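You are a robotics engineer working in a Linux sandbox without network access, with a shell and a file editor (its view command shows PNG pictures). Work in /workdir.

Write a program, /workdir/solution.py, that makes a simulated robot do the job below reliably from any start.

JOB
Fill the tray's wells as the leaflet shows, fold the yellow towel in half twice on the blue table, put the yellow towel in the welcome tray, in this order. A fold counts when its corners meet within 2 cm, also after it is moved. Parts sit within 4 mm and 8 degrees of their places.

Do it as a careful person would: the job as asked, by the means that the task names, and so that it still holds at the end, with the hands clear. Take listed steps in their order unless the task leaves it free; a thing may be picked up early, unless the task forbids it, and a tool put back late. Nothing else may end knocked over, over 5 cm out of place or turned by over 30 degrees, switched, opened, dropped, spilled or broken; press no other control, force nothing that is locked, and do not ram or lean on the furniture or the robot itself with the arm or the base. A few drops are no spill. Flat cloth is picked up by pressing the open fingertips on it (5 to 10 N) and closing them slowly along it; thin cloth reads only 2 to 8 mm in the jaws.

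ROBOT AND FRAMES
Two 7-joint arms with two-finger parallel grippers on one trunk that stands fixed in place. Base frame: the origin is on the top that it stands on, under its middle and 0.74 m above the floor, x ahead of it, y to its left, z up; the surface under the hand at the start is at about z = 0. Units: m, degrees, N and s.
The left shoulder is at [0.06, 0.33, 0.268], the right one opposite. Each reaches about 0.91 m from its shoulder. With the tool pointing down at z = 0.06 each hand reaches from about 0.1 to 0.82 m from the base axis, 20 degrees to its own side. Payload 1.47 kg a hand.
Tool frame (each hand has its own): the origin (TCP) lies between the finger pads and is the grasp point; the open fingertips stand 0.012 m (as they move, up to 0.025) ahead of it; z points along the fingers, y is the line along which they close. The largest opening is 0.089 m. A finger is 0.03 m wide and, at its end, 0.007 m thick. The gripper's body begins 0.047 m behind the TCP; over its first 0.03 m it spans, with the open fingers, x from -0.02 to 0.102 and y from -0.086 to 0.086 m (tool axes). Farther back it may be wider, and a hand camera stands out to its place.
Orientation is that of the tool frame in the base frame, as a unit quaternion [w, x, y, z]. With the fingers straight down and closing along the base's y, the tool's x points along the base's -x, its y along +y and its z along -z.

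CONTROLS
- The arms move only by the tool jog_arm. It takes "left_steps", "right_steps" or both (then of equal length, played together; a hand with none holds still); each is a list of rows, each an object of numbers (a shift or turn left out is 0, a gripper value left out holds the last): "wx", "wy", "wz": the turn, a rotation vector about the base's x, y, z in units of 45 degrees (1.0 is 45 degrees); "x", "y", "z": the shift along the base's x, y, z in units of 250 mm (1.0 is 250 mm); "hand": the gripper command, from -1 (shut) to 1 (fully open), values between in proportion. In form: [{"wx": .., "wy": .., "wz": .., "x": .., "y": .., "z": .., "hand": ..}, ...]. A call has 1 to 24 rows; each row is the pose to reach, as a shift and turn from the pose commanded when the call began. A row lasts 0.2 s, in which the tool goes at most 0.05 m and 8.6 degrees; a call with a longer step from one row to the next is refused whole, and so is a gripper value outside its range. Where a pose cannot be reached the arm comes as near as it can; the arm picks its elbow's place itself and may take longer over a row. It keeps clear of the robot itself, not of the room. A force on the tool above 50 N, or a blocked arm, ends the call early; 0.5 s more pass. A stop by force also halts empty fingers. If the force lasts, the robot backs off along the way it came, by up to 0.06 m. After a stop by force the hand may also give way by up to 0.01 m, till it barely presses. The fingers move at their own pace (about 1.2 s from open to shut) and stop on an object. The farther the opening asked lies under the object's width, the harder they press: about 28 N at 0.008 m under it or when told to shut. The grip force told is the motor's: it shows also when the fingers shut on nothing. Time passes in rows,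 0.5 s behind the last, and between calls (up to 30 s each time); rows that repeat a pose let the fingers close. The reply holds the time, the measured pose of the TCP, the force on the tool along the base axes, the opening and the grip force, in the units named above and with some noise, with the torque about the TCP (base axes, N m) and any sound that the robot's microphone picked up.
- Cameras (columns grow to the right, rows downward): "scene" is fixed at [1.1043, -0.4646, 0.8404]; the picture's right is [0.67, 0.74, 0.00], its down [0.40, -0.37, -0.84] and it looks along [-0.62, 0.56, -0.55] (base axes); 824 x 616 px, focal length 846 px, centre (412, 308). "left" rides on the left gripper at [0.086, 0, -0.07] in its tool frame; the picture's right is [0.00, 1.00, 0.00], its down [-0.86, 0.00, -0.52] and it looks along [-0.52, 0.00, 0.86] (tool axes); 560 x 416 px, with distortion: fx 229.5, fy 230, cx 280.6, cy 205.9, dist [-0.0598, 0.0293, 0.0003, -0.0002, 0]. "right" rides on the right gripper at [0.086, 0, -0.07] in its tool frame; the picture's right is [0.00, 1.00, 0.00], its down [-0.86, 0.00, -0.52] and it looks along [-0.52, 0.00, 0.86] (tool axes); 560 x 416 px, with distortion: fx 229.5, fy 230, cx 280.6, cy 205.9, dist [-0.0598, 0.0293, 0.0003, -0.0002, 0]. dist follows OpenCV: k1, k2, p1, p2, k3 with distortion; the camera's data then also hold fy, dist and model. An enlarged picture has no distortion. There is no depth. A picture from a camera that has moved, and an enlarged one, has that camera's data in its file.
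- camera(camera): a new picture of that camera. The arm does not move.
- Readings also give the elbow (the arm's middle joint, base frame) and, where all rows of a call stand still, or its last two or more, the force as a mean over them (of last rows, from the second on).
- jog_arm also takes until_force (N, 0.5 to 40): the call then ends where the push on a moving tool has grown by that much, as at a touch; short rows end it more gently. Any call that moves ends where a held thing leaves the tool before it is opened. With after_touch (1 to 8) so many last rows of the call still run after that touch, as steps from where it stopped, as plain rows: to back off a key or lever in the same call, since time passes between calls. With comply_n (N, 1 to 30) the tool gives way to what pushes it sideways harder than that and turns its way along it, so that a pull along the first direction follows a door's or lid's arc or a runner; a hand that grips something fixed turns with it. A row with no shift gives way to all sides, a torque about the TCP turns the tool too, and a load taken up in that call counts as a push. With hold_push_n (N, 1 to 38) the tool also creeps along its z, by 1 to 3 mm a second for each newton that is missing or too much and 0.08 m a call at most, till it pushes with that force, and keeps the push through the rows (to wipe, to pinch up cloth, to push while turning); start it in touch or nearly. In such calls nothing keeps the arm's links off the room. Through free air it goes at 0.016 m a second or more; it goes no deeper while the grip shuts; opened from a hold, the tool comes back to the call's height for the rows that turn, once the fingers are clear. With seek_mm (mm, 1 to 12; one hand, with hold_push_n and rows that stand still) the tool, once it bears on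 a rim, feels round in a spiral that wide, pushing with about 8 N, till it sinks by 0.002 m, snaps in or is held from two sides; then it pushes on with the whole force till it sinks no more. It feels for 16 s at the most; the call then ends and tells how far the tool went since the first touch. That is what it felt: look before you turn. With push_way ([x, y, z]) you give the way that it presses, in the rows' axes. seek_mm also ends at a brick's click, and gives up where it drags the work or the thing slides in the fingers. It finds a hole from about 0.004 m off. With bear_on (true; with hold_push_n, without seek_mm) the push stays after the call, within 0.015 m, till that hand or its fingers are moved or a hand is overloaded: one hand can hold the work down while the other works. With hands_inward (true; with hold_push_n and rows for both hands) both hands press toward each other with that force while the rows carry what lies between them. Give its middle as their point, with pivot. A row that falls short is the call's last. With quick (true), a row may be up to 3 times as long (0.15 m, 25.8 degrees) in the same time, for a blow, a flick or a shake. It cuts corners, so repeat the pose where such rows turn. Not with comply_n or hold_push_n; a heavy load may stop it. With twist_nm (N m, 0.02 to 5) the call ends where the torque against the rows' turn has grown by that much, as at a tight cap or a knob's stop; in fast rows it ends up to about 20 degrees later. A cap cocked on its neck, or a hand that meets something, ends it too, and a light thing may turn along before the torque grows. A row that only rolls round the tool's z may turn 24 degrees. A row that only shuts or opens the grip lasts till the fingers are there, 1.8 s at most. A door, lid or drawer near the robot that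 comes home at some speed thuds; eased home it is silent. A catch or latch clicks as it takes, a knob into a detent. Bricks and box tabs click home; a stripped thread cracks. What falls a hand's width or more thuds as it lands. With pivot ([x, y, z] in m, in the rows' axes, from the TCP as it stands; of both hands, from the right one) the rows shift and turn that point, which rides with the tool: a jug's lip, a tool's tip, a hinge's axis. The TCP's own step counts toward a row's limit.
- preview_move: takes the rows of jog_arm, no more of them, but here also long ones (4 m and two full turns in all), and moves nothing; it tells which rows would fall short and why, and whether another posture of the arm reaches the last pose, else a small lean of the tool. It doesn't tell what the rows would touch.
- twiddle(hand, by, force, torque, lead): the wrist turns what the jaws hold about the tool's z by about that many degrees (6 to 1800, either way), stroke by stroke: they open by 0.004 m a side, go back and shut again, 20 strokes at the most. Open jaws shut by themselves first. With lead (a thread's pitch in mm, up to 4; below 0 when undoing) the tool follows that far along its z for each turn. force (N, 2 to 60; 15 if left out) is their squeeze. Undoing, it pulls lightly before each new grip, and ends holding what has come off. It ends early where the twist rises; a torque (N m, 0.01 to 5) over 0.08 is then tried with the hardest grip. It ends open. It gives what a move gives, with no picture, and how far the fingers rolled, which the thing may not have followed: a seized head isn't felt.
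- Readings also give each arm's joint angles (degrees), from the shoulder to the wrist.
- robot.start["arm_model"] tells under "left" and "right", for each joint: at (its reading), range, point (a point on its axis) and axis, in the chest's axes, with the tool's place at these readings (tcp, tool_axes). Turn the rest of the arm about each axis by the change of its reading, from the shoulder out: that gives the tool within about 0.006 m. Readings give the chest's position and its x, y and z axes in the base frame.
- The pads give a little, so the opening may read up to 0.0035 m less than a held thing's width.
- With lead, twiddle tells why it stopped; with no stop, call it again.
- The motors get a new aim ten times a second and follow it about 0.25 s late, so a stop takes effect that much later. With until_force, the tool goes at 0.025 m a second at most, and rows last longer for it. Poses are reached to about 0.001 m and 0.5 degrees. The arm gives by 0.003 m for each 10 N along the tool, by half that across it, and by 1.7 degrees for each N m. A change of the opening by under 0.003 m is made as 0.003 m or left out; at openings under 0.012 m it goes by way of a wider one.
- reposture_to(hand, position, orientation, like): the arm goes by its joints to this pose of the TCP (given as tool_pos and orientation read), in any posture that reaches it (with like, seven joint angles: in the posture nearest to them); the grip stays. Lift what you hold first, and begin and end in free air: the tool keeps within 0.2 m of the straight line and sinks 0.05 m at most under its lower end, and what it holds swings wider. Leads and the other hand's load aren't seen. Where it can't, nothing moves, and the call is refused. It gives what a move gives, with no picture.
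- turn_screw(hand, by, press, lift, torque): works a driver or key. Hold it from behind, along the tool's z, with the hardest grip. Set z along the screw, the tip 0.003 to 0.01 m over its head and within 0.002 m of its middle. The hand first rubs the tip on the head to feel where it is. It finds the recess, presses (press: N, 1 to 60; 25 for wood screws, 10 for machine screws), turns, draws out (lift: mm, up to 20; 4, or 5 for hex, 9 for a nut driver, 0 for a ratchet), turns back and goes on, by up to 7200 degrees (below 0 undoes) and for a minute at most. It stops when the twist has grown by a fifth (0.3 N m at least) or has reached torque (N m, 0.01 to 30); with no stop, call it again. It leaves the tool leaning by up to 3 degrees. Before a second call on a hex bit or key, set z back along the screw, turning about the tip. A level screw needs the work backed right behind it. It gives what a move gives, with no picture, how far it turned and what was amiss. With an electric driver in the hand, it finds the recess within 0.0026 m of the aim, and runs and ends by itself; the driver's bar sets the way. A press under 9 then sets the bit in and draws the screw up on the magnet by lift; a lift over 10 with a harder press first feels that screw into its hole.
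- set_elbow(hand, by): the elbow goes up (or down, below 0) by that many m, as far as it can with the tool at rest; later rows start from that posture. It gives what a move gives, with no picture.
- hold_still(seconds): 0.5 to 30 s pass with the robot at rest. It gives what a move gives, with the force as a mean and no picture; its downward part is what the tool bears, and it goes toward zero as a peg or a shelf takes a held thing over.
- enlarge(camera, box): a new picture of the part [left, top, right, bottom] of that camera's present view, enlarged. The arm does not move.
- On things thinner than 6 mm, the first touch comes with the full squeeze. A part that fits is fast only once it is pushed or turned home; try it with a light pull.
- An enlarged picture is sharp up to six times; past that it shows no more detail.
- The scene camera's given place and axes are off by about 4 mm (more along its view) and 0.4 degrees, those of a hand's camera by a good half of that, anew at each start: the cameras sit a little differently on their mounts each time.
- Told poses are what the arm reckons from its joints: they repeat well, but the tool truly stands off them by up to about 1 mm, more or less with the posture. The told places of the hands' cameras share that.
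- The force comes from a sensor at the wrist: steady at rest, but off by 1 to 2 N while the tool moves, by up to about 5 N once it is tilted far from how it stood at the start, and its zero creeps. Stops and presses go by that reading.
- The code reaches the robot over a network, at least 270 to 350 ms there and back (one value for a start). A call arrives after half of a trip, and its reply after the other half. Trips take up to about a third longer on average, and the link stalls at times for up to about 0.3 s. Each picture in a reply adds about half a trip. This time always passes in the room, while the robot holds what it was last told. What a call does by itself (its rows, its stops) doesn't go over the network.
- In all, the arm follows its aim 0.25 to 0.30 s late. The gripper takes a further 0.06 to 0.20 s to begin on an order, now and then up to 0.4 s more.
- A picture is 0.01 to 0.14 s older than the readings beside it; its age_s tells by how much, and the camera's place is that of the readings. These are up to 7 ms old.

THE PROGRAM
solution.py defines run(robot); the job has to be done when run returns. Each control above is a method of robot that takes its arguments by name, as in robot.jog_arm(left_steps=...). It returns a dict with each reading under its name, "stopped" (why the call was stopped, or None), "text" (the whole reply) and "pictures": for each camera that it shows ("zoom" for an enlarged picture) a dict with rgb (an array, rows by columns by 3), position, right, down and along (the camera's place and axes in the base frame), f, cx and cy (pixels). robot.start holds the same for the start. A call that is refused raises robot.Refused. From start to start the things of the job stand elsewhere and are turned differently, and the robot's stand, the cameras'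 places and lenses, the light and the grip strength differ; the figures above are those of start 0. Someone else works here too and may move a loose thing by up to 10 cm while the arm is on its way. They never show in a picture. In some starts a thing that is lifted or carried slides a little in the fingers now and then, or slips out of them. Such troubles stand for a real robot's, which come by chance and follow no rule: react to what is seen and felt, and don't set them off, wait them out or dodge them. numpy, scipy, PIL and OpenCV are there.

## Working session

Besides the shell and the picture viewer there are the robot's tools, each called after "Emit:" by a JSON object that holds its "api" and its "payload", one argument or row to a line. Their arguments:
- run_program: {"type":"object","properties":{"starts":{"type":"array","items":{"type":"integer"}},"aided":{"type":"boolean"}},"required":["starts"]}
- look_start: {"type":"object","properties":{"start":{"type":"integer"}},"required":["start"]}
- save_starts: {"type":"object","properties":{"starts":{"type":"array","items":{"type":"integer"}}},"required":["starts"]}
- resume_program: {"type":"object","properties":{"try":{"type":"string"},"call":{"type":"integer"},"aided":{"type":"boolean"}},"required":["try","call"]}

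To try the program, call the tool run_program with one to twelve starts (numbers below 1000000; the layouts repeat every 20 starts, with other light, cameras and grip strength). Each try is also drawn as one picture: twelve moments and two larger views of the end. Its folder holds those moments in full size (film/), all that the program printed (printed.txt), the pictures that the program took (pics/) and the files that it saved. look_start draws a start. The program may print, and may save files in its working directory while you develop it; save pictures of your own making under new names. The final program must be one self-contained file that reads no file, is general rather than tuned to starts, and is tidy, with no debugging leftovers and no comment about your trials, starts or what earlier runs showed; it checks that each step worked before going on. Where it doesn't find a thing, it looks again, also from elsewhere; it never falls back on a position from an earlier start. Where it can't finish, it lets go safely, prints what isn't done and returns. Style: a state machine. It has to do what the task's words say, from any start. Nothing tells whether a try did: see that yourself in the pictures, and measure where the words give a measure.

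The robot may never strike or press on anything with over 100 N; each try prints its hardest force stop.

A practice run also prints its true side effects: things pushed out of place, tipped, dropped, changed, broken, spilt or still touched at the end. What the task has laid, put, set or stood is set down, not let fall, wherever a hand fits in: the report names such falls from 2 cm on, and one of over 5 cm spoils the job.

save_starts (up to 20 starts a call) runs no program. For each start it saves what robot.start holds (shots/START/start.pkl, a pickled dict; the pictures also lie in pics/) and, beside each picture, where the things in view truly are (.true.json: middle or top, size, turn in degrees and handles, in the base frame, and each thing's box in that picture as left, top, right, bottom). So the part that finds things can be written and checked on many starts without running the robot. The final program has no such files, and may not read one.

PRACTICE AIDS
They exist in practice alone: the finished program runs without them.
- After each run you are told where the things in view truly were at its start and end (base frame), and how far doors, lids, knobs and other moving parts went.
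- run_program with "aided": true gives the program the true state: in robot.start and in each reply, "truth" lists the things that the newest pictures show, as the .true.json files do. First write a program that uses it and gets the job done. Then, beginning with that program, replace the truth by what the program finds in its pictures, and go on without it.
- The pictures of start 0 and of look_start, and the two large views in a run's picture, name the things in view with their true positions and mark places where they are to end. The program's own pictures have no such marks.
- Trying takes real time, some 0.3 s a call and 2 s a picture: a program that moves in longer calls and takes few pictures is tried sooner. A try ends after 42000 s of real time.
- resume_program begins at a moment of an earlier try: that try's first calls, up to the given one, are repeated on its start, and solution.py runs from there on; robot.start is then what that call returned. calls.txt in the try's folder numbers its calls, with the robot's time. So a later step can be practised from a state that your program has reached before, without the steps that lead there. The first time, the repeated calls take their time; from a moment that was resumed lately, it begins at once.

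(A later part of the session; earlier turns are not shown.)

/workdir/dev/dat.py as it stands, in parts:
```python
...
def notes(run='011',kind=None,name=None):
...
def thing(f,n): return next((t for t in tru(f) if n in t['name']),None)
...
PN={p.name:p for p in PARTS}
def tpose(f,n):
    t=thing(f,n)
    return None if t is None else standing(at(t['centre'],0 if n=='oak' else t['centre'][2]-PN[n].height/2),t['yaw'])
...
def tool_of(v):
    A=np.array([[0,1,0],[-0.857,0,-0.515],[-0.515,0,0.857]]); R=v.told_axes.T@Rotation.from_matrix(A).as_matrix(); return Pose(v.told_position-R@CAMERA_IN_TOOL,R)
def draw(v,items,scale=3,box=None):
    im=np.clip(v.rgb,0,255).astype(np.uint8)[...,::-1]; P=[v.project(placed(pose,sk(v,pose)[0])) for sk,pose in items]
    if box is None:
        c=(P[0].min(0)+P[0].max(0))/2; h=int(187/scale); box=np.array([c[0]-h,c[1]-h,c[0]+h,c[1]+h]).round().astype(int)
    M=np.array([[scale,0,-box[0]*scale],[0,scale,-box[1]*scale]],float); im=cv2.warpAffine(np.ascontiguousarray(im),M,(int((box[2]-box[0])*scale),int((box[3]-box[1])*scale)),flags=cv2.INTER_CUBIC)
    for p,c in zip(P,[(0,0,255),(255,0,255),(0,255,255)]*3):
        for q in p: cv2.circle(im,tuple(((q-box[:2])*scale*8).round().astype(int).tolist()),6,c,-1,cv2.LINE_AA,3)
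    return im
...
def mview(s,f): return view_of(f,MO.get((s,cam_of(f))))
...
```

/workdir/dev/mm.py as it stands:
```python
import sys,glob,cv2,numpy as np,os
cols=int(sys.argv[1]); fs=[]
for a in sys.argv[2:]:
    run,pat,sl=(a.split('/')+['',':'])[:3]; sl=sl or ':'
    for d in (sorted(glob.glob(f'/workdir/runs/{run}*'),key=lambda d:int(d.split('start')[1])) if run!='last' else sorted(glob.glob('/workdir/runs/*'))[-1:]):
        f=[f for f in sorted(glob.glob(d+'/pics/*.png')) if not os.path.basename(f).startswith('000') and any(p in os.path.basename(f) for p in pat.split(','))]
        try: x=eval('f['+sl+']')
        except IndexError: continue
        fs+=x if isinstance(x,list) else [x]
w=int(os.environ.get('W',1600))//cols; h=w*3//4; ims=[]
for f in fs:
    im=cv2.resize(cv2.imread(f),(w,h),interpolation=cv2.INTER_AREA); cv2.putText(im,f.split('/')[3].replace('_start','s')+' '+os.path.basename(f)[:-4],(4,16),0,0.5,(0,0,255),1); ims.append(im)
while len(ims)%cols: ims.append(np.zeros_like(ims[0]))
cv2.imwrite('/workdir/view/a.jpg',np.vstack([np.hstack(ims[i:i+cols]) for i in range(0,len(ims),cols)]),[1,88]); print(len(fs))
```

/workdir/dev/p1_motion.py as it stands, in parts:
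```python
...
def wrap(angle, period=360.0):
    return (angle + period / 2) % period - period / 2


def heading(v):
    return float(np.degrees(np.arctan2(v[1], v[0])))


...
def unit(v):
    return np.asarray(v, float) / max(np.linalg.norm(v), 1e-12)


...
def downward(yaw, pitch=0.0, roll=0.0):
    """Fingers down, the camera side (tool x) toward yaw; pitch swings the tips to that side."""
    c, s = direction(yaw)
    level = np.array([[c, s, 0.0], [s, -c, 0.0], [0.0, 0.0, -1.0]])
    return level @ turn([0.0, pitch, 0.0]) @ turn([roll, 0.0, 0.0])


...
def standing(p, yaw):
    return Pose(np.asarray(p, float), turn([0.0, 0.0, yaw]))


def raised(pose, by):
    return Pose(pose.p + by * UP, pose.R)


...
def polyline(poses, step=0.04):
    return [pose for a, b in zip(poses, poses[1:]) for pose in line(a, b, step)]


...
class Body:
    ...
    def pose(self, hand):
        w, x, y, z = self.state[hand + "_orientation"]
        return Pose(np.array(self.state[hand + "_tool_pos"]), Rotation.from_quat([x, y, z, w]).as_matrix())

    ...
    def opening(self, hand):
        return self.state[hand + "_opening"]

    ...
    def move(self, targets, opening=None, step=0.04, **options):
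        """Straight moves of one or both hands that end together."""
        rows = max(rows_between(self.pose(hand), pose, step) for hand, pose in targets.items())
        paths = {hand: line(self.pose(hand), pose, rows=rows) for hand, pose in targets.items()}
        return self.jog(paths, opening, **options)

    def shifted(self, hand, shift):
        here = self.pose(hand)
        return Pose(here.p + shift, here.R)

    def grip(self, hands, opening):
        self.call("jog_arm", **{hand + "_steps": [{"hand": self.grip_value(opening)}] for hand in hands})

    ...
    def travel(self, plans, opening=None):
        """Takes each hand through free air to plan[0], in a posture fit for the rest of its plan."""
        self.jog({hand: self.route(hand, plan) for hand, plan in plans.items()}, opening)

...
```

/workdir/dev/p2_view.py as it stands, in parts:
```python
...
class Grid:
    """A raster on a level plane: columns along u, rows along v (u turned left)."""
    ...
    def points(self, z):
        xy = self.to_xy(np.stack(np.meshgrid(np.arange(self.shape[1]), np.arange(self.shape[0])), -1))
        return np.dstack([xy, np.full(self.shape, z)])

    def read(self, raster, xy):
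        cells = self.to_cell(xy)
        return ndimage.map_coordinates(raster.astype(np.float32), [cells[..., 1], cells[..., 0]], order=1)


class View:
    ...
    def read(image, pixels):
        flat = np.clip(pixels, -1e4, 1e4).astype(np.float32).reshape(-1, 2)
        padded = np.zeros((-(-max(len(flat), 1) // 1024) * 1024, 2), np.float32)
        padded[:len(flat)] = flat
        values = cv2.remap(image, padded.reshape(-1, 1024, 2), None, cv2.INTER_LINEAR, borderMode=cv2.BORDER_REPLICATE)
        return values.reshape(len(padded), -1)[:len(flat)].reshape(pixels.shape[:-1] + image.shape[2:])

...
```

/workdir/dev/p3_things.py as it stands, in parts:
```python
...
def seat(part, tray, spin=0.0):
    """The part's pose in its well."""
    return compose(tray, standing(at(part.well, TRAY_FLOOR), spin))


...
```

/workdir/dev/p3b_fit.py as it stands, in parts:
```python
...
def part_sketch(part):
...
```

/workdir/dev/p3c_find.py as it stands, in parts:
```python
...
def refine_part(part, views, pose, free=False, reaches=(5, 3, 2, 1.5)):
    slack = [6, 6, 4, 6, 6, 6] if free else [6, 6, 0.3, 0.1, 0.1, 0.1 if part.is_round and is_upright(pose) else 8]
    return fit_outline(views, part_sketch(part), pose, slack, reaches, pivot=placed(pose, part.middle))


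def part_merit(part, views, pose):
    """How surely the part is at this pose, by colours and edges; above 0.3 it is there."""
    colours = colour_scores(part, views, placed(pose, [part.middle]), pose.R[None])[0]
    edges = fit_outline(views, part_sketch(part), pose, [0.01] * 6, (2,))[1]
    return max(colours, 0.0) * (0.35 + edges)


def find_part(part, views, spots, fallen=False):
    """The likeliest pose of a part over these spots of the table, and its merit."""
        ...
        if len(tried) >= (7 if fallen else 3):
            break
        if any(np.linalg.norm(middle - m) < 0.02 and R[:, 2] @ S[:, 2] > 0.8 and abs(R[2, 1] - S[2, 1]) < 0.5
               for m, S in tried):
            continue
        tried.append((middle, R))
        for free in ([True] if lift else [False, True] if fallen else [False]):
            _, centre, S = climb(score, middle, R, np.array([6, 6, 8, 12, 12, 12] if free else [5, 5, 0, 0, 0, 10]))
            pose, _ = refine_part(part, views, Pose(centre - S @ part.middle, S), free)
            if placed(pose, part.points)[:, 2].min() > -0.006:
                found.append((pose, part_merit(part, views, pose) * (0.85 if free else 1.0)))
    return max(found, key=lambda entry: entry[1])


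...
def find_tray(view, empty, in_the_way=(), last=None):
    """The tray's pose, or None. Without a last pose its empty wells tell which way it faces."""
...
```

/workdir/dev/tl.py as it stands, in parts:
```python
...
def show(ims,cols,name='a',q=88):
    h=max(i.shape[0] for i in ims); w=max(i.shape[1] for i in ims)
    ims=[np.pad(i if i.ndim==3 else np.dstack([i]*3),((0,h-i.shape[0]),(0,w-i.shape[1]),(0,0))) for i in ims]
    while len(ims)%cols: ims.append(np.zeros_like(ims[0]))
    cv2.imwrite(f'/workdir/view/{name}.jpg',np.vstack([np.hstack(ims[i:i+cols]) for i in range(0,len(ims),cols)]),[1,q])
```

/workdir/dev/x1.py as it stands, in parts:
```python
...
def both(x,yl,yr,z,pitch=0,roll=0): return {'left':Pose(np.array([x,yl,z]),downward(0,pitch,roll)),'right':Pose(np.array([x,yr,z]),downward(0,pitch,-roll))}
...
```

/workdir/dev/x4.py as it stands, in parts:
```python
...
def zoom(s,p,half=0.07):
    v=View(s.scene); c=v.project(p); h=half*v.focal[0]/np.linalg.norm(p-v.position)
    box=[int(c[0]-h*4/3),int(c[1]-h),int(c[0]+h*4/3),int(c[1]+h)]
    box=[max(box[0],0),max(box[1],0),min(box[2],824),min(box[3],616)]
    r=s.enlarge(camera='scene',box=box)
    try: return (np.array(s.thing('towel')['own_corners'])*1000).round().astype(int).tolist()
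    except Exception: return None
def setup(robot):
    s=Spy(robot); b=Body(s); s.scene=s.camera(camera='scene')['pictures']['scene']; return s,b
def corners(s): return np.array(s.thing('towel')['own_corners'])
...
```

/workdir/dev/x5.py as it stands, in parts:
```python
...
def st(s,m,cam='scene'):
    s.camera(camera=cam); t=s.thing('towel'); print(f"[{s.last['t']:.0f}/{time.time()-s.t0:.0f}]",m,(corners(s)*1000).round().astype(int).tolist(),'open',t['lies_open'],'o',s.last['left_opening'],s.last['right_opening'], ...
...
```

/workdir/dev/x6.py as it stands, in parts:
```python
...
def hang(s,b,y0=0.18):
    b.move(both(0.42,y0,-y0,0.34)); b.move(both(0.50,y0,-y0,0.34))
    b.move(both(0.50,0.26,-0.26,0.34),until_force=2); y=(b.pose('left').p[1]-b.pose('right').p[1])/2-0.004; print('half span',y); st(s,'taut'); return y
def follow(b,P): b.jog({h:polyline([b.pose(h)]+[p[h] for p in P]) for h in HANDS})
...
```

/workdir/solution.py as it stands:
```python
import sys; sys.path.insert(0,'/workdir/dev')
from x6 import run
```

Emit:
{"api": "resume_program", "payload": {
  "try": "runs/010_start1",
  "call": 102,
  "aided": true
}}

```text
start 1: the program ran to its end; ended at 357 s after 33 calls; force stops 0; side effects: face towel is still touched; picture: runs/018_start1/film.png
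truly, at the start (base frame, m): oak welcome tray middle [0.244, 0.678, 0.017], turned 78.0 degrees; blue tooth tumbler middle [0.172, 0.04, 0.043], turned -26.0 degrees; little shampoo bottle middle [0.265, 0.028, 0.039], turned 55.0 degrees; little gel bottle middle [0.367, -0.09, 0.043], turned -115.0 degrees; little lotion bottle middle [0.479, 0.158, 0.046], turned -24.0 degrees; wrapped rose soap middle [0.322, 0.038, 0.031], turned 79.0 degrees; yellow towel middle [0.284, 0.238, 0.022], its own corners [[0.196, 0.189, 0.009], [0.313, 0.321, 0.003], [0.296, 0.258, 0.064], [0.343, 0.087, 0.003]], 25% lying open; blue table top [0.17, 0.3, 0.0], turned 90.0 degrees; welcome tray top [0.251, 0.715, 0.006], turned 78.0 degrees
truly, at the end (base frame, m): oak welcome tray middle [0.244, 0.683, 0.017], turned 78.0 degrees; blue tooth tumbler middle [0.109, 0.605, 0.049], turned -12.0 degrees; little shampoo bottle middle [0.174, 0.591, 0.045], turned 47.0 degrees; little gel bottle middle [0.227, 0.581, 0.049], turned -94.0 degrees; little lotion bottle middle [0.277, 0.57, 0.052], turned -16.0 degrees; wrapped rose soap middle [0.35, 0.556, 0.041], turned 79.0 degrees; yellow towel middle [0.38, -0.183, 0.022], its own corners [[0.433, -0.222, 0.029], [0.26, -0.11, 0.003], [0.505, 0.019, 0.003], [0.269, -0.268, 0.094]], 41% lying open; blue table top [0.17, 0.3, 0.0], turned 90.0 degrees; welcome tray top [0.252, 0.72, 0.006], turned 78.0 degrees
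  pinch {'left': (0.0322, 0.033, 0.0068), 'right': (0.031, 0.0307, 0.0065)}
half span 0.1799
[313/244] taut [[491, -186, 311], [506, 207, 320], [485, 215, 123], [575, -234, 259]] open 0.27 o 0.0044 0.006 call 12
[317/288] laid [[207, -183, 31], [223, 204, 41], [300, 234, 3], [297, -237, 9]] open 0.48 o 0.0039 0.006 call 14
[323/326] released [[210, -197, 29], [208, 221, 40], [300, 234, 3], [300, -237, 7]] open 0.5 o 0.0447 0.0452 call 18
  pinch {'left': (0.0325, 0.0314, 0.0013), 'right': (0.0275, 0.0282, 0.0047)}
half span 0.25575000000000003
[351/606] taut [[532, -234, 92], [260, -110, 3], [505, 18, 3], [509, -267, 301]] open 0.44 o 0.0 0.0047 call 30
[356/658] half laid [[433, -222, 29], [260, -110, 3], [505, 19, 3], [269, -268, 94]] open 0.41 o 0.0 0.0047 call 32
[356/664]  [[433, -222, 29], [260, -110, 3], [505, 19, 3], [269, -268, 94]] open 0.41 o 0.0 0.0047 call 33
```

```bash
cd /workdir; python3 dev/mm.py 3 last//2:
```

```text
6
```

View /workdir/view/a.jpg

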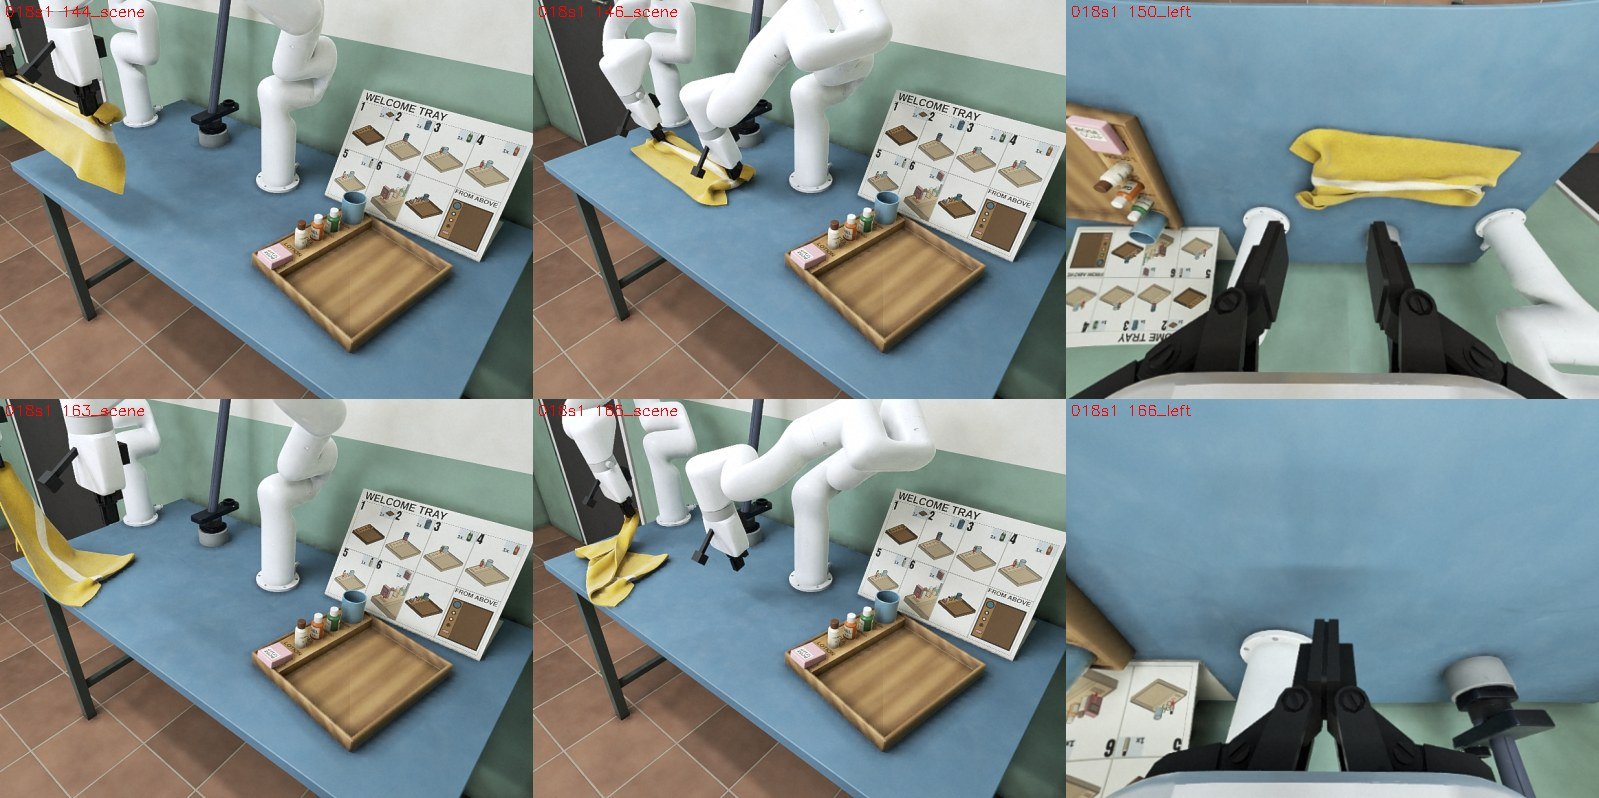

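```bash
cd /workdir; cat > dev/x7.py <<'E'
from x6 import *
def pin2(s,b,spots,tries=3):
    todo=list(HANDS if len(spots(corners(s),0))==2 else spots(corners(s),0))
    for k in range(tries):
        T=spots(corners(s),k); pin(b,{h:T[h] for h in todo},g=0.045+0.008*k,hover=0.07 if k else 0.1)
        todo=[h for h in todo if b.opening(h)<0.003]
        if not todo: return
        b.grip(todo,0.045); b.move({h:raised(b.pose(h),0.04) for h in todo}); s.camera(camera='scene')
def run(robot):
    s,b=setup(robot)
    def spots(C,k):
        u=unit(C[2,:2]-C[3,:2]); n=np.array([u[1],-u[0]]); yaw=heading(n)
        return {'left':(C[2,:2]-(0.03+0.004*k)*u-0.017*n,downward(yaw)),'right':(C[3,:2]+(0.03+0.004*k)*u-0.017*n,downward(yaw))}
    pin2(s,b,spots)
    y=hang(s,b,0.19)
    follow(b,[both(x,y,-y,z,p) for x,z,p in ((0.50,0.31,0),(0.42,0.29,0),(0.33,0.22,-8),(0.27,0.14,-15))]); C=st(s,'half laid'); st(s,'','left')
    xf=(C[0,0]+C[1,0])/2; ym=(C[0,1]+C[1,1])/2; u=unit(C[1,:2]-C[0,:2]); n=np.array([u[1],-u[0]]); m=np.array([xf,ym])
    def F(d,z): return {h:Pose(at(m-d*n+SIDE[h]*y*u,z),downward(heading(n))) for h in HANDS}
    follow(b,[F(0.15,0.15),F(0.08,0.12),F(0.04,0.085)]); C=st(s,'over'); st(s,'','left')
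    m=(C[0,:2]+C[1,:2])/2
    follow(b,[F(0.017,0.045)]); st(s,'down'); st(s,'','left')
    b.grip(HANDS,0.04); b.move({h:raised(b.pose(h),0.06) for h in HANDS}); st(s,'released','left'); print(s.thing('towel'))
    b.move(both(0.45,0.15,-0.15,0.33,-15)); st(s,'','left')
E
sed -i 's/x6/x7/' solution.py
```

```text
(no output)
```

Emit:
{"api": "resume_program", "payload": {
  "try": "runs/018_start1",
  "call": 120,
  "aided": true
}}

```text
start 1: the program ran to its end; ended at 368 s after 27 calls; force stops 0; side effects: none; picture: runs/019_start1/film.png
truly, at the start (base frame, m): oak welcome tray middle [0.244, 0.678, 0.017], turned 78.0 degrees; blue tooth tumbler middle [0.172, 0.04, 0.043], turned -26.0 degrees; little shampoo bottle middle [0.265, 0.028, 0.039], turned 55.0 degrees; little gel bottle middle [0.367, -0.09, 0.043], turned -115.0 degrees; little lotion bottle middle [0.479, 0.158, 0.046], turned -24.0 degrees; wrapped rose soap middle [0.322, 0.038, 0.031], turned 79.0 degrees; yellow towel middle [0.284, 0.238, 0.022], its own corners [[0.196, 0.189, 0.009], [0.313, 0.321, 0.003], [0.296, 0.258, 0.064], [0.343, 0.087, 0.003]], 25% lying open; blue table top [0.17, 0.3, 0.0], turned 90.0 degrees; welcome tray top [0.251, 0.715, 0.006], turned 78.0 degrees
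truly, at the end (base frame, m): oak welcome tray middle [0.244, 0.683, 0.017], turned 78.0 degrees; blue tooth tumbler middle [0.109, 0.605, 0.049], turned -12.0 degrees; little shampoo bottle middle [0.174, 0.591, 0.045], turned 47.0 degrees; little gel bottle middle [0.227, 0.581, 0.049], turned -94.0 degrees; little lotion bottle middle [0.277, 0.57, 0.052], turned -16.0 degrees; wrapped rose soap middle [0.35, 0.556, 0.041], turned 79.0 degrees; yellow towel middle [0.337, -0.04, 0.007], its own corners [[0.302, -0.284, 0.003], [0.446, 0.182, 0.003], [0.445, 0.17, 0.024], [0.318, -0.255, 0.015]], 48% lying open; blue table top [0.17, 0.3, 0.0], turned 90.0 degrees; welcome tray top [0.252, 0.72, 0.006], turned 78.0 degrees
  pinch {'left': (0.0325, 0.0323, 0.0036), 'right': (0.0282, 0.0292, 0.0044)}
half span 0.20505
[350/323] taut [[430, -267, 83], [511, 191, 38], [520, 209, 332], [512, -217, 299]] open 0.27 o 0.0029 0.0044 call 13
[355/363] half laid [[341, -260, 3], [442, 208, 3], [287, 205, 128], [271, -214, 98]] open 0.59 o 0.0029 0.0044 call 15
[355/367]  [[341, -260, 3], [442, 208, 3], [287, 205, 128], [271, -214, 98]] open 0.59 o 0.0029 0.0044 call 16
[358/398] over [[305, -281, 3], [446, 190, 3], [417, 178, 78], [319, -229, 45]] open 0.5 o 0.0029 0.0044 call 18
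[358/405]  [[305, -281, 3], [446, 190, 3], [417, 178, 78], [319, -229, 45]] open 0.5 o 0.0029 0.0044 call 19
[361/433] down [[302, -284, 3], [446, 182, 3], [423, 154, 37], [320, -252, 12]] open 0.48 o 0.0029 0.0044 call 21
[361/439]  [[302, -284, 3], [446, 182, 3], [423, 154, 37], [320, -252, 13]] open 0.48 o 0.0029 0.0044 call 22
[365/463] released [[302, -284, 3], [446, 182, 3], [445, 170, 24], [318, -255, 15]] open 0.48 o 0.04 0.0403 call 25
{'name': 'yellow towel', 'centre': [0.337, -0.04, 0.007], 'corners': [[0.203, -0.248, 0.006], [0.319, -0.292, 0.003], [0.465, 0.179, 0.003], [0.332, 0.214, 0.013]], 'top_z': 0.033, 'own_corners': [[0.302, -0.284, 0.003], [0.446, 0.182, 0.003], [0.445, 0.17, 0.024], [0.318, -0.255, 0.015]], 'lies_open': 0.48}
[368/472]  [[302, -284, 3], [446, 182, 3], [445, 170, 24], [318, -255, 15]] open 0.48 o 0.04 0.0403 call 27
```

```bash
cd /workdir; python3 dev/mm.py 3 last//-9:
```

```text
9
```

View /workdir/view/a.jpg

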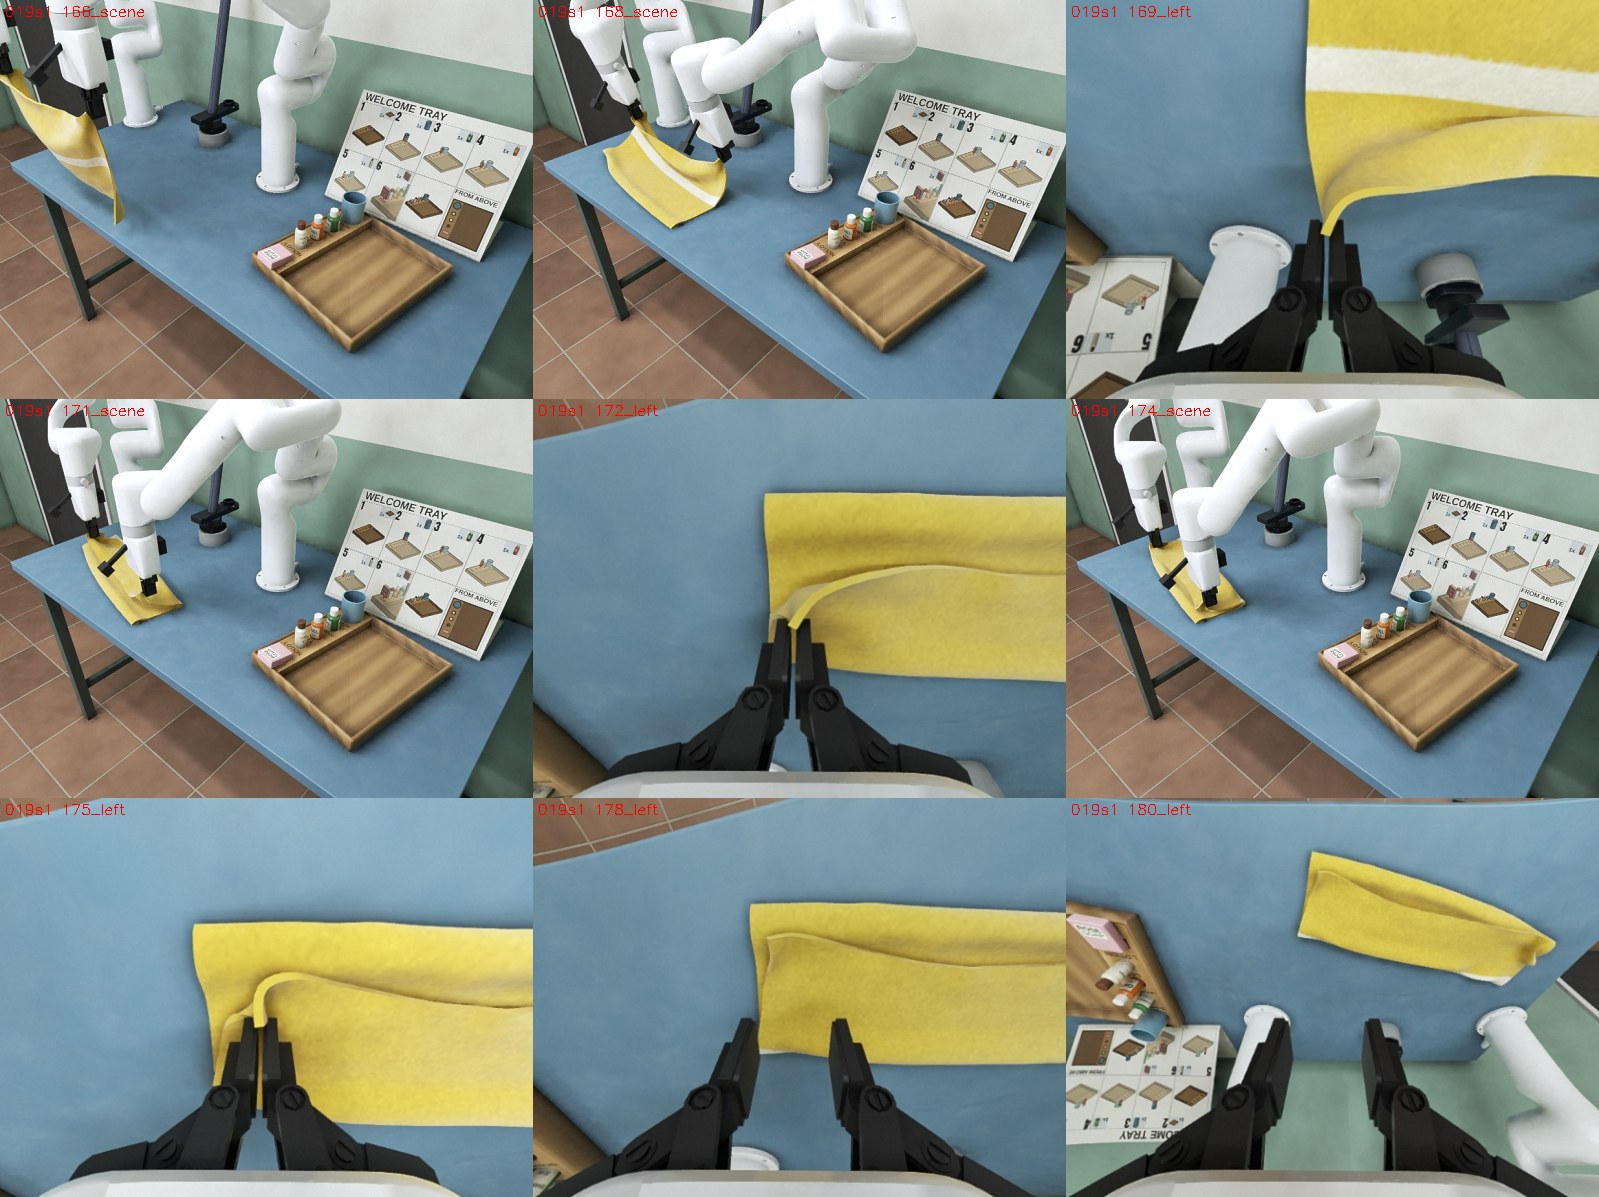

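```bash
cd /workdir; cat > dev/x8.py <<'E'
from x7 import *
def run(robot):
    s,b=setup(robot); C=corners(s); K=np.array(s.thing('towel')['corners'])
    u=unit(C[1,:2]-C[0,:2]); n=np.array([u[1],-u[0]]); yaw=heading(n); h='left'
    A=C[1,:2]-0.065*n; B=C[0,:2]-0.065*n; L=np.linalg.norm(A-B); M=(A+B)/2; r=L/2-0.025
    b.travel({'right':[Pose(np.array([0.40,-0.55,0.3]),downward(-20))]})
    path=[Pose(at(M+u*r*np.cos(np.radians(a)),0.035+0.62*r*np.sin(np.radians(a))),downward(yaw,0,-35*a/180)) for a in range(15,181,15)]
    print(path[-1].R[:,2],u)
    pin(b,{h:(A-0.03*u,downward(yaw))},g=0.05,then={h:path}); zoom(s,b.pose(h).p,0.12)
    b.jog({h:polyline([b.pose(h)]+path[:6])}); st(s,'mid')
    b.jog({h:polyline([b.pose(h)]+path[6:11])}); st(s,'near',h)
    b.move({h:raised(path[-1],0.012)}); print(zoom(s,b.pose(h).p,0.12))
    b.grip([h],0.035); b.move({h:b.shifted(h,-0.05*b.pose(h).R[:,2])}); b.move({h:Pose(at(M-0.1*u+0.08*n,0.25),downward(0,-15))}); C=st(s,'released',h); print(s.thing('towel'))
    E=C[:,:2].mean(0)-0.065*n
    pin(b,{h:(E+0.025*u,downward(yaw))},g=0.065,z0=0.065,push=10); zoom(s,b.pose(h).p,0.12)
    b.move({h:b.shifted(h,at(0.05*u,0.08))}); print(zoom(s,b.pose(h).p-[0,0,0.04],0.14),b.opening(h))
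    b.move({h:b.shifted(h,at(0.15*u,0.18))}); print(zoom(s,b.pose(h).p-[0,0,0.12],0.2),b.opening(h))
E
sed -i 's/x7/x8/' solution.py
```

```text
(no output)
```

Emit:
{"api": "resume_program", "payload": {
  "try": "runs/019_start1",
  "call": 147,
  "aided": true
}}

```text
start 1: the program ran to its end; ended at 415 s after 30 calls; force stops 0; side effects: face towel is still touched; picture: runs/020_start1/film.png
truly, at the start (base frame, m): oak welcome tray middle [0.244, 0.678, 0.017], turned 78.0 degrees; blue tooth tumbler middle [0.172, 0.04, 0.043], turned -26.0 degrees; little shampoo bottle middle [0.265, 0.028, 0.039], turned 55.0 degrees; little gel bottle middle [0.367, -0.09, 0.043], turned -115.0 degrees; little lotion bottle middle [0.479, 0.158, 0.046], turned -24.0 degrees; wrapped rose soap middle [0.322, 0.038, 0.031], turned 79.0 degrees; yellow towel middle [0.284, 0.238, 0.022], its own corners [[0.196, 0.189, 0.009], [0.313, 0.321, 0.003], [0.296, 0.258, 0.064], [0.343, 0.087, 0.003]], 25% lying open; blue table top [0.17, 0.3, 0.0], turned 90.0 degrees; welcome tray top [0.251, 0.715, 0.006], turned 78.0 degrees
truly, at the end (base frame, m): oak welcome tray middle [0.244, 0.683, 0.017], turned 78.0 degrees; blue tooth tumbler middle [0.109, 0.605, 0.049], turned -12.0 degrees; little shampoo bottle middle [0.174, 0.591, 0.045], turned 47.0 degrees; little gel bottle middle [0.227, 0.581, 0.049], turned -94.0 degrees; little lotion bottle middle [0.277, 0.57, 0.052], turned -16.0 degrees; wrapped rose soap middle [0.35, 0.556, 0.041], turned 79.0 degrees; yellow towel middle [0.314, -0.022, 0.209], its own corners [[0.315, -0.103, 0.187], [0.321, 0.007, 0.245], [0.334, -0.11, 0.195], [0.373, -0.085, 0.208]], 11% lying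 open; blue table top [0.17, 0.3, 0.0], turned 90.0 degrees; welcome tray top [0.252, 0.72, 0.006], turned 78.0 degrees
[-0.16934168 -0.54800851 -0.81915204] [0.29523822 0.95542367]
  pinch {'left': (0.0294, 0.0319, 0.0112)}
[387/160] mid [[308, -275, 3], [323, 21, 78], [377, -28, 141], [322, -245, 15]] open 0.29 o 0.0088 0.0403 call 12
[391/240] near [[308, -280, 3], [244, -171, 31], [316, -242, 43], [322, -250, 15]] open 0.23 o 0.0083 0.0403 call 14
[[309, -285, 3], [245, -178, 33], [313, -252, 36], [322, -254, 15]]
[399/336] released [[309, -281, 3], [267, -158, 28], [291, -335, 4], [323, -251, 15]] open 0.27 o 0.0343 0.0403 call 20
{'name': 'yellow towel', 'centre': [0.285, -0.18, 0.015], 'corners': [[0.19, -0.306, 0.024], [0.291, -0.335, 0.004], [0.385, -0.087, 0.034], [0.237, -0.066, 0.014]], 'top_z': 0.056, 'own_corners': [[0.309, -0.281, 0.003], [0.267, -0.158, 0.028], [0.291, -0.335, 0.004], [0.323, -0.251, 0.015]], 'lies_open': 0.27}
  pinch {'left': (0.0389, 0.0407, 0.0177)}
[[283, -246, 12], [278, -136, 66], [289, -257, 19], [339, -231, 48]] 0.0161
[[317, -100, 184], [322, 8, 246], [336, -106, 192], [374, -82, 206]] 0.0161
```

```bash
cd /workdir; python3 dev/mm.py 4 last//-8:
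```

```text
8
```

View /workdir/view/a.jpg

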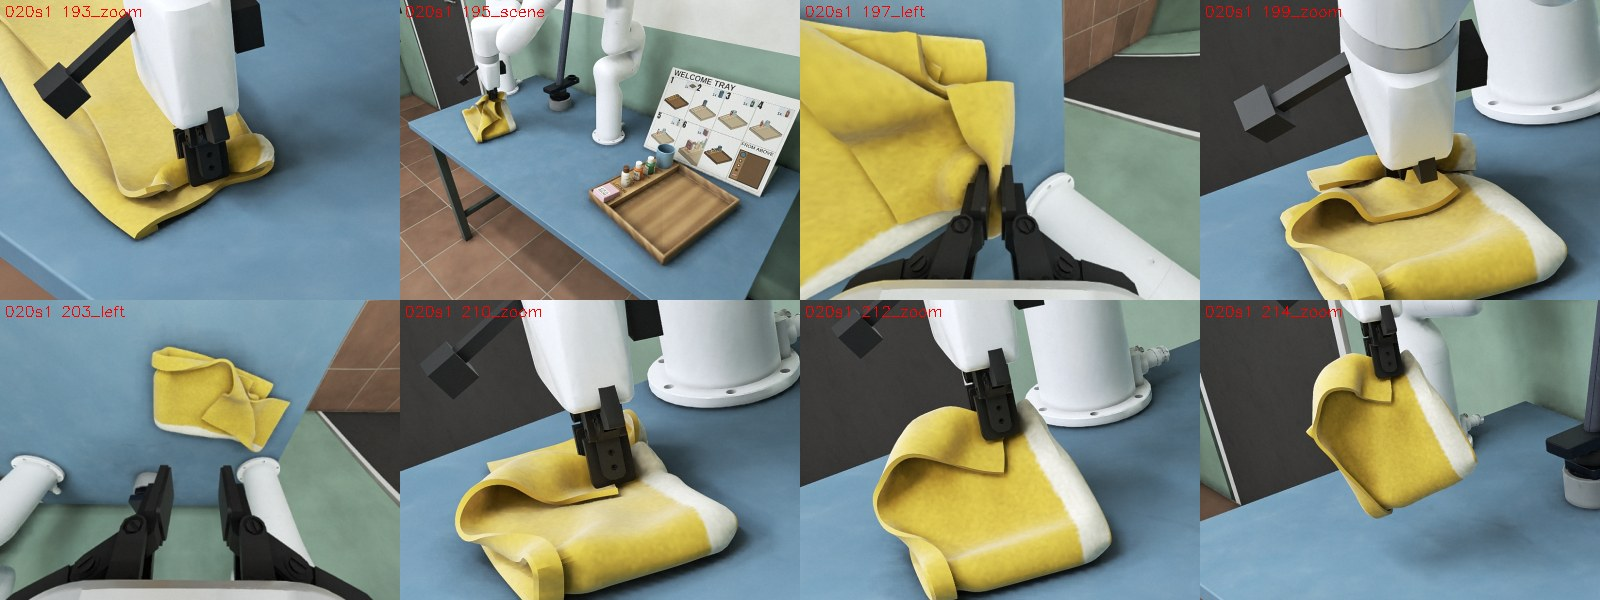

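```bash
cd /workdir/dev; cat > t20.py <<'E'
from dat import *
import time
rng=np.random.default_rng(0); E=[]
t0=time.time()
for s,kind,name,f in notes('011','hover'):
    t=thing(f,name)
    if t is None or t['tilt']>5: continue
    v=mview(s,f); T=tpose(f,name); part=PN[name]
    g=standing(T.p+[*rng.normal(size=2)*0.004,0],heading(T.R[:,0])+rng.normal()*5)
    spots=Grid(g.p,(0.024,0.024),0.004).points(0.0).reshape(-1,3)
    pose,m=find_part(part,[v],spots)
    e=tool_of(v).R.T@(pose.p-T.p)*1000 if pose else np.ones(3)*99
    far=Grid(g.p,(0.3,0.3),0.008).points(0.0).reshape(-1,3); far=far[np.linalg.norm(far-T.p,axis=1)>0.06]
    p2,m2=find_part(part,[v],far)
    E.append([*e[:2],m,m2])
    if np.abs(e[:2]).max()>2 or m<0.5 or m2>0.25: print(s,name,e.round(1),round(m,2),round(m2,2),round(wrap(heading(pose.R[:,0])-heading(T.R[:,0]),180),1) if name=='soap' else '',os.path.basename(f))
E=np.array(E); print(len(E),E.mean(0),E.std(0),(time.time()-t0)/len(E))
E
python3 t20.py
```

```text
0 tumbler [2.7 0.7 0.3] 0.76 0.21  011_left.png
0 shampoo [2.8 0.4 0.3] 0.96 0.0  039_left.png
0 gel [ 2.1 -0.4  0. ] 0.92 0.0  062_left.png
0 lotion [2.3 0.2 0.4] 1.11 0.26  083_left.png
0 soap [2.6 0.  0.5] 1.14 0.0 -0.5 103_left.png
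2 tumbler [2.8 0.8 0.4] 0.65 0.21  011_left.png
2 shampoo [-2.2  1.4 -0. ] 0.64 0.0  023_left.png
2 shampoo [-11.7   0.5   6.4] 0.69 0.0  044_left.png
2 gel [2.7 2.4 0.8] 0.97 0.0  063_left.png
2 lotion [1.5 1.8 0.3] 1.11 0.25  082_left.png
2 soap [2.5 2.1 0.4] 1.14 0.27 -0.3 105_left.png
4 tumbler [-4.3 -3.7  0.7] 0.62 0.26  011_left.png
4 tumbler [-6.6  3.3  0.7] 0.46 0.24  014_left.png
4 shampoo [-6.2  0.6  0.4] 0.66 0.0  037_left.png
4 lotion [ 1.  -0.7  0.5] 1.15 0.26  081_left.png
5 tumbler [2.7 1.9 0.4] 0.53 0.18  011_left.png
5 shampoo [-4.4 -1.1  0.4] 0.66 0.0  033_left.png
5 gel [-4.  -0.1  0.9] 0.55 0.0  055_left.png
5 lotion [ 0.2 -0.5  0.4] 1.11 0.25  077_left.png
6 shampoo [-6.5  2.   0.4] 0.58 0.0  032_left.png
6 gel [-8.7 -0.1  1. ] 0.6 0.0  051_left.png
6 lotion [-0.  -0.   0.4] 1.08 0.26  070_left.png
8 tumbler [-5.2 -1.6  0.7] 0.42 0.26  011_left.png
8 shampoo [-7.1 -1.1  0.4] 0.58 0.0  021_left.png
8 gel [99. 99. 99.] 0.0 0.07  041_left.png
8 gel [99. 99. 99.] 0.0 0.04  061_left.png
8 gel [99. 99. 99.] 0.0 0.04  080_left.png
8 gel [99. 99. 99.] 0.0 0.0  098_left.png
9 tumbler [2.8 0.5 0.4] 0.76 0.21  011_left.png
9 shampoo [ 2.4 -0.1  0.4] 1.02 0.0  035_left.png
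9 gel [-6.9 -0.3  0.9] 0.6 0.0  058_left.png
9 soap [ 2.5 -0.5  0.6] 1.14 0.0 -0.9 086_left.png
9 soap [2.7 0.7 0.4] 1.13 0.0 -0.8 095_left.png
10 tumbler [0.1 2.9 0.6] 0.44 0.33  011_left.png
10 shampoo [-6.4  1.4  0.5] 0.6 0.0  050_left.png
10 shampoo [-7.3  1.1  0.4] 0.61 0.0  060_left.png
10 gel [-9.9  1.1  0.9] 0.56 0.02  079_left.png
11 tumbler [0.8 0.8 0.8] 0.51 0.39  014_left.png
11 lotion [1.2 0.6 0.5] 1.15 0.36  081_left.png
12 tumbler [3.8 0.4 0.6] 0.49 0.18  011_left.png
12 shampoo [-7.5 -2.3  0.4] 0.65 0.0  034_left.png
12 gel [-6.3  0.1 -0.4] 0.61 0.3  059_left.png
14 tumbler [1.2 1.  0.6] 0.7 0.28  011_left.png
14 tumbler [2.6 3.5 0.4] 0.5 0.25  014_left.png
14 shampoo [-6.8  0.5  0.3] 0.57 0.0  035_left.png
14 gel [-7.2 -0.6  0.9] 0.62 0.0  059_left.png
17 shampoo [-6.5 -1.   0.4] 0.64 0.0  039_left.png
17 gel [-5.1 -1.3  0.9] 0.59 0.0  066_left.png
68 [4.6853 6.0335 0.7849 0.0912] [23.8912 23.2741  0.3136  0.1219] 0.12800539942348704
```

```bash
cd /workdir/dev; cat > t21.py <<'E'
from dat import *
import time
rng=np.random.default_rng(0); E=[]; t0=time.time()
names=[p.name for p in PARTS]
for s,kind,name,f in notes('011','above'):
    t=thing(f,name); T=tpose(f,'oak')
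    if t is None or T is None or t['centre'][1]<0.35: continue
    v=mview(s,f); part=PN[name]; k=names.index(name)
    way=[(part,tpose(f,name))]+[(p,seat(p,T)) for p in PARTS[:k]]
    big=rng.random()<0.5
    last=standing(T.p+[*rng.normal(size=2)*(0.04 if big else 0.002),0],heading(T.R[:,0])+rng.normal()*(5 if big else 0.5))
    pose=find_tray(v,PARTS[k:],way,last)
    if pose is None: print(s,name,'none',big); continue
    e=tool_of(v).R.T@(seat(part,pose).p-seat(part,T).p)*1000; a=wrap(heading(pose.R[:,0])-heading(T.R[:,0]))
    E.append([*e[:2],a])
    if np.abs(e[:2]).max()>2.5 or abs(a)>2: print(s,name,e.round(1),round(a,1),big,os.path.basename(f))
E=np.array(E); print(len(E),np.median(E,0),np.median(np.abs(E),0),(time.time()-t0)/len(E))
E
python3 t21.py
```

```text
2 gel [2.6 2.1 0.1] 0.0 False 069_left.png
2 soap [ 3.1  1.6 -0.2] 0.2 True 123_left.png
4 tumbler [ 0.6 -3.1  0.7] -0.4 False 023_left.png
8 soap [ 3.3 -0.7 -0.5] -0.1 True 146_left.png
9 soap [2.7 0.7 0.2] -0.5 False 103_left.png
51 [ 0.5408  0.4151 -0.1076] [0.7052 0.9221 0.1635] 0.2170556807050518
```

```bash
cd /workdir/dev; python3 - <<'E'
s=open('p3c_find.py').read()
s=s.replace('''def part_merit(''','''def settle_part(part, views, pose, free=False):
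    """The best of the outline fits that start at the pose, nearer to the camera and farther off."""
    away = unit(at(pose.p - views[0].position, 0.0))
    fits = [refine_part(part, views, Pose(pose.p + shift * away, pose.R), free) for shift in (0.0, 0.005, -0.005, -0.01)]
    return max(fits, key=lambda fit: fit[1])[0]


def part_merit(''')
s=s.replace("pose, _ = refine_part(part, views, Pose(centre - S @ part.middle, S), free)","pose = settle_part(part, views, Pose(centre - S @ part.middle, S), free)")
open('p3c_find.py','w').write(s)
E
sed -i 's/np.abs(e\[:2\]).max()>2 or m<0.5 or m2>0.25/np.abs(e[:2]).max()>3 or m<0.6 or m2>0.3/' t20.py; python3 t20.py; python3 - <<'E'
from dat import *
ims=[]
for s,kind,name,f in notes('011','hover'):
    if (s,name) in((4,'tumbler'),(6,'gel'),(10,'tumbler'),(11,'tumbler'),(12,'tumbler'),(8,'shampoo'),(14,'tumbler')) and len(ims)<8:
        v=mview(s,f); T=tpose(f,name); part=PN[name]
        pose,m=find_part(part,[v],Grid(T.p,(0.024,0.024),0.004).points(0.0).reshape(-1,3))
        ims.append(draw(v,[(part_sketch(part),pose)],scale=2))
show(ims,4)
E
```

```text
2 shampoo [-12.    0.6   6.4] 0.67 0.0  044_left.png
2 soap [2.5 2.1 0.4] 1.14 0.32 -0.3 105_left.png
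4 tumbler [4.  2.7 0.5] 0.45 0.14  014_left.png
5 tumbler [2.7 1.9 0.4] 0.53 0.15  011_left.png
8 gel [99. 99. 99.] 0.0 0.07  041_left.png
8 gel [99. 99. 99.] 0.0 0.01  061_left.png
8 gel [99. 99. 99.] 0.0 0.03  080_left.png
8 gel [99. 99. 99.] 0.0 0.0  098_left.png
9 gel [ 3.  -2.   0.9] 0.87 0.0  058_left.png
10 tumbler [0.1 2.9 0.6] 0.44 0.33  011_left.png
11 tumbler [0.8 0.8 0.8] 0.51 0.39  014_left.png
11 lotion [1.2 0.6 0.5] 1.15 0.32  081_left.png
12 gel [ 0.2 -0.1  0.9] 0.89 0.3  059_left.png
14 tumbler [2.6 3.5 0.4] 0.5 0.13  014_left.png
68 [6.7356 6.0151 0.877  0.0844] [23.1428 23.27    0.2905  0.1171] 0.20132946968078613
```

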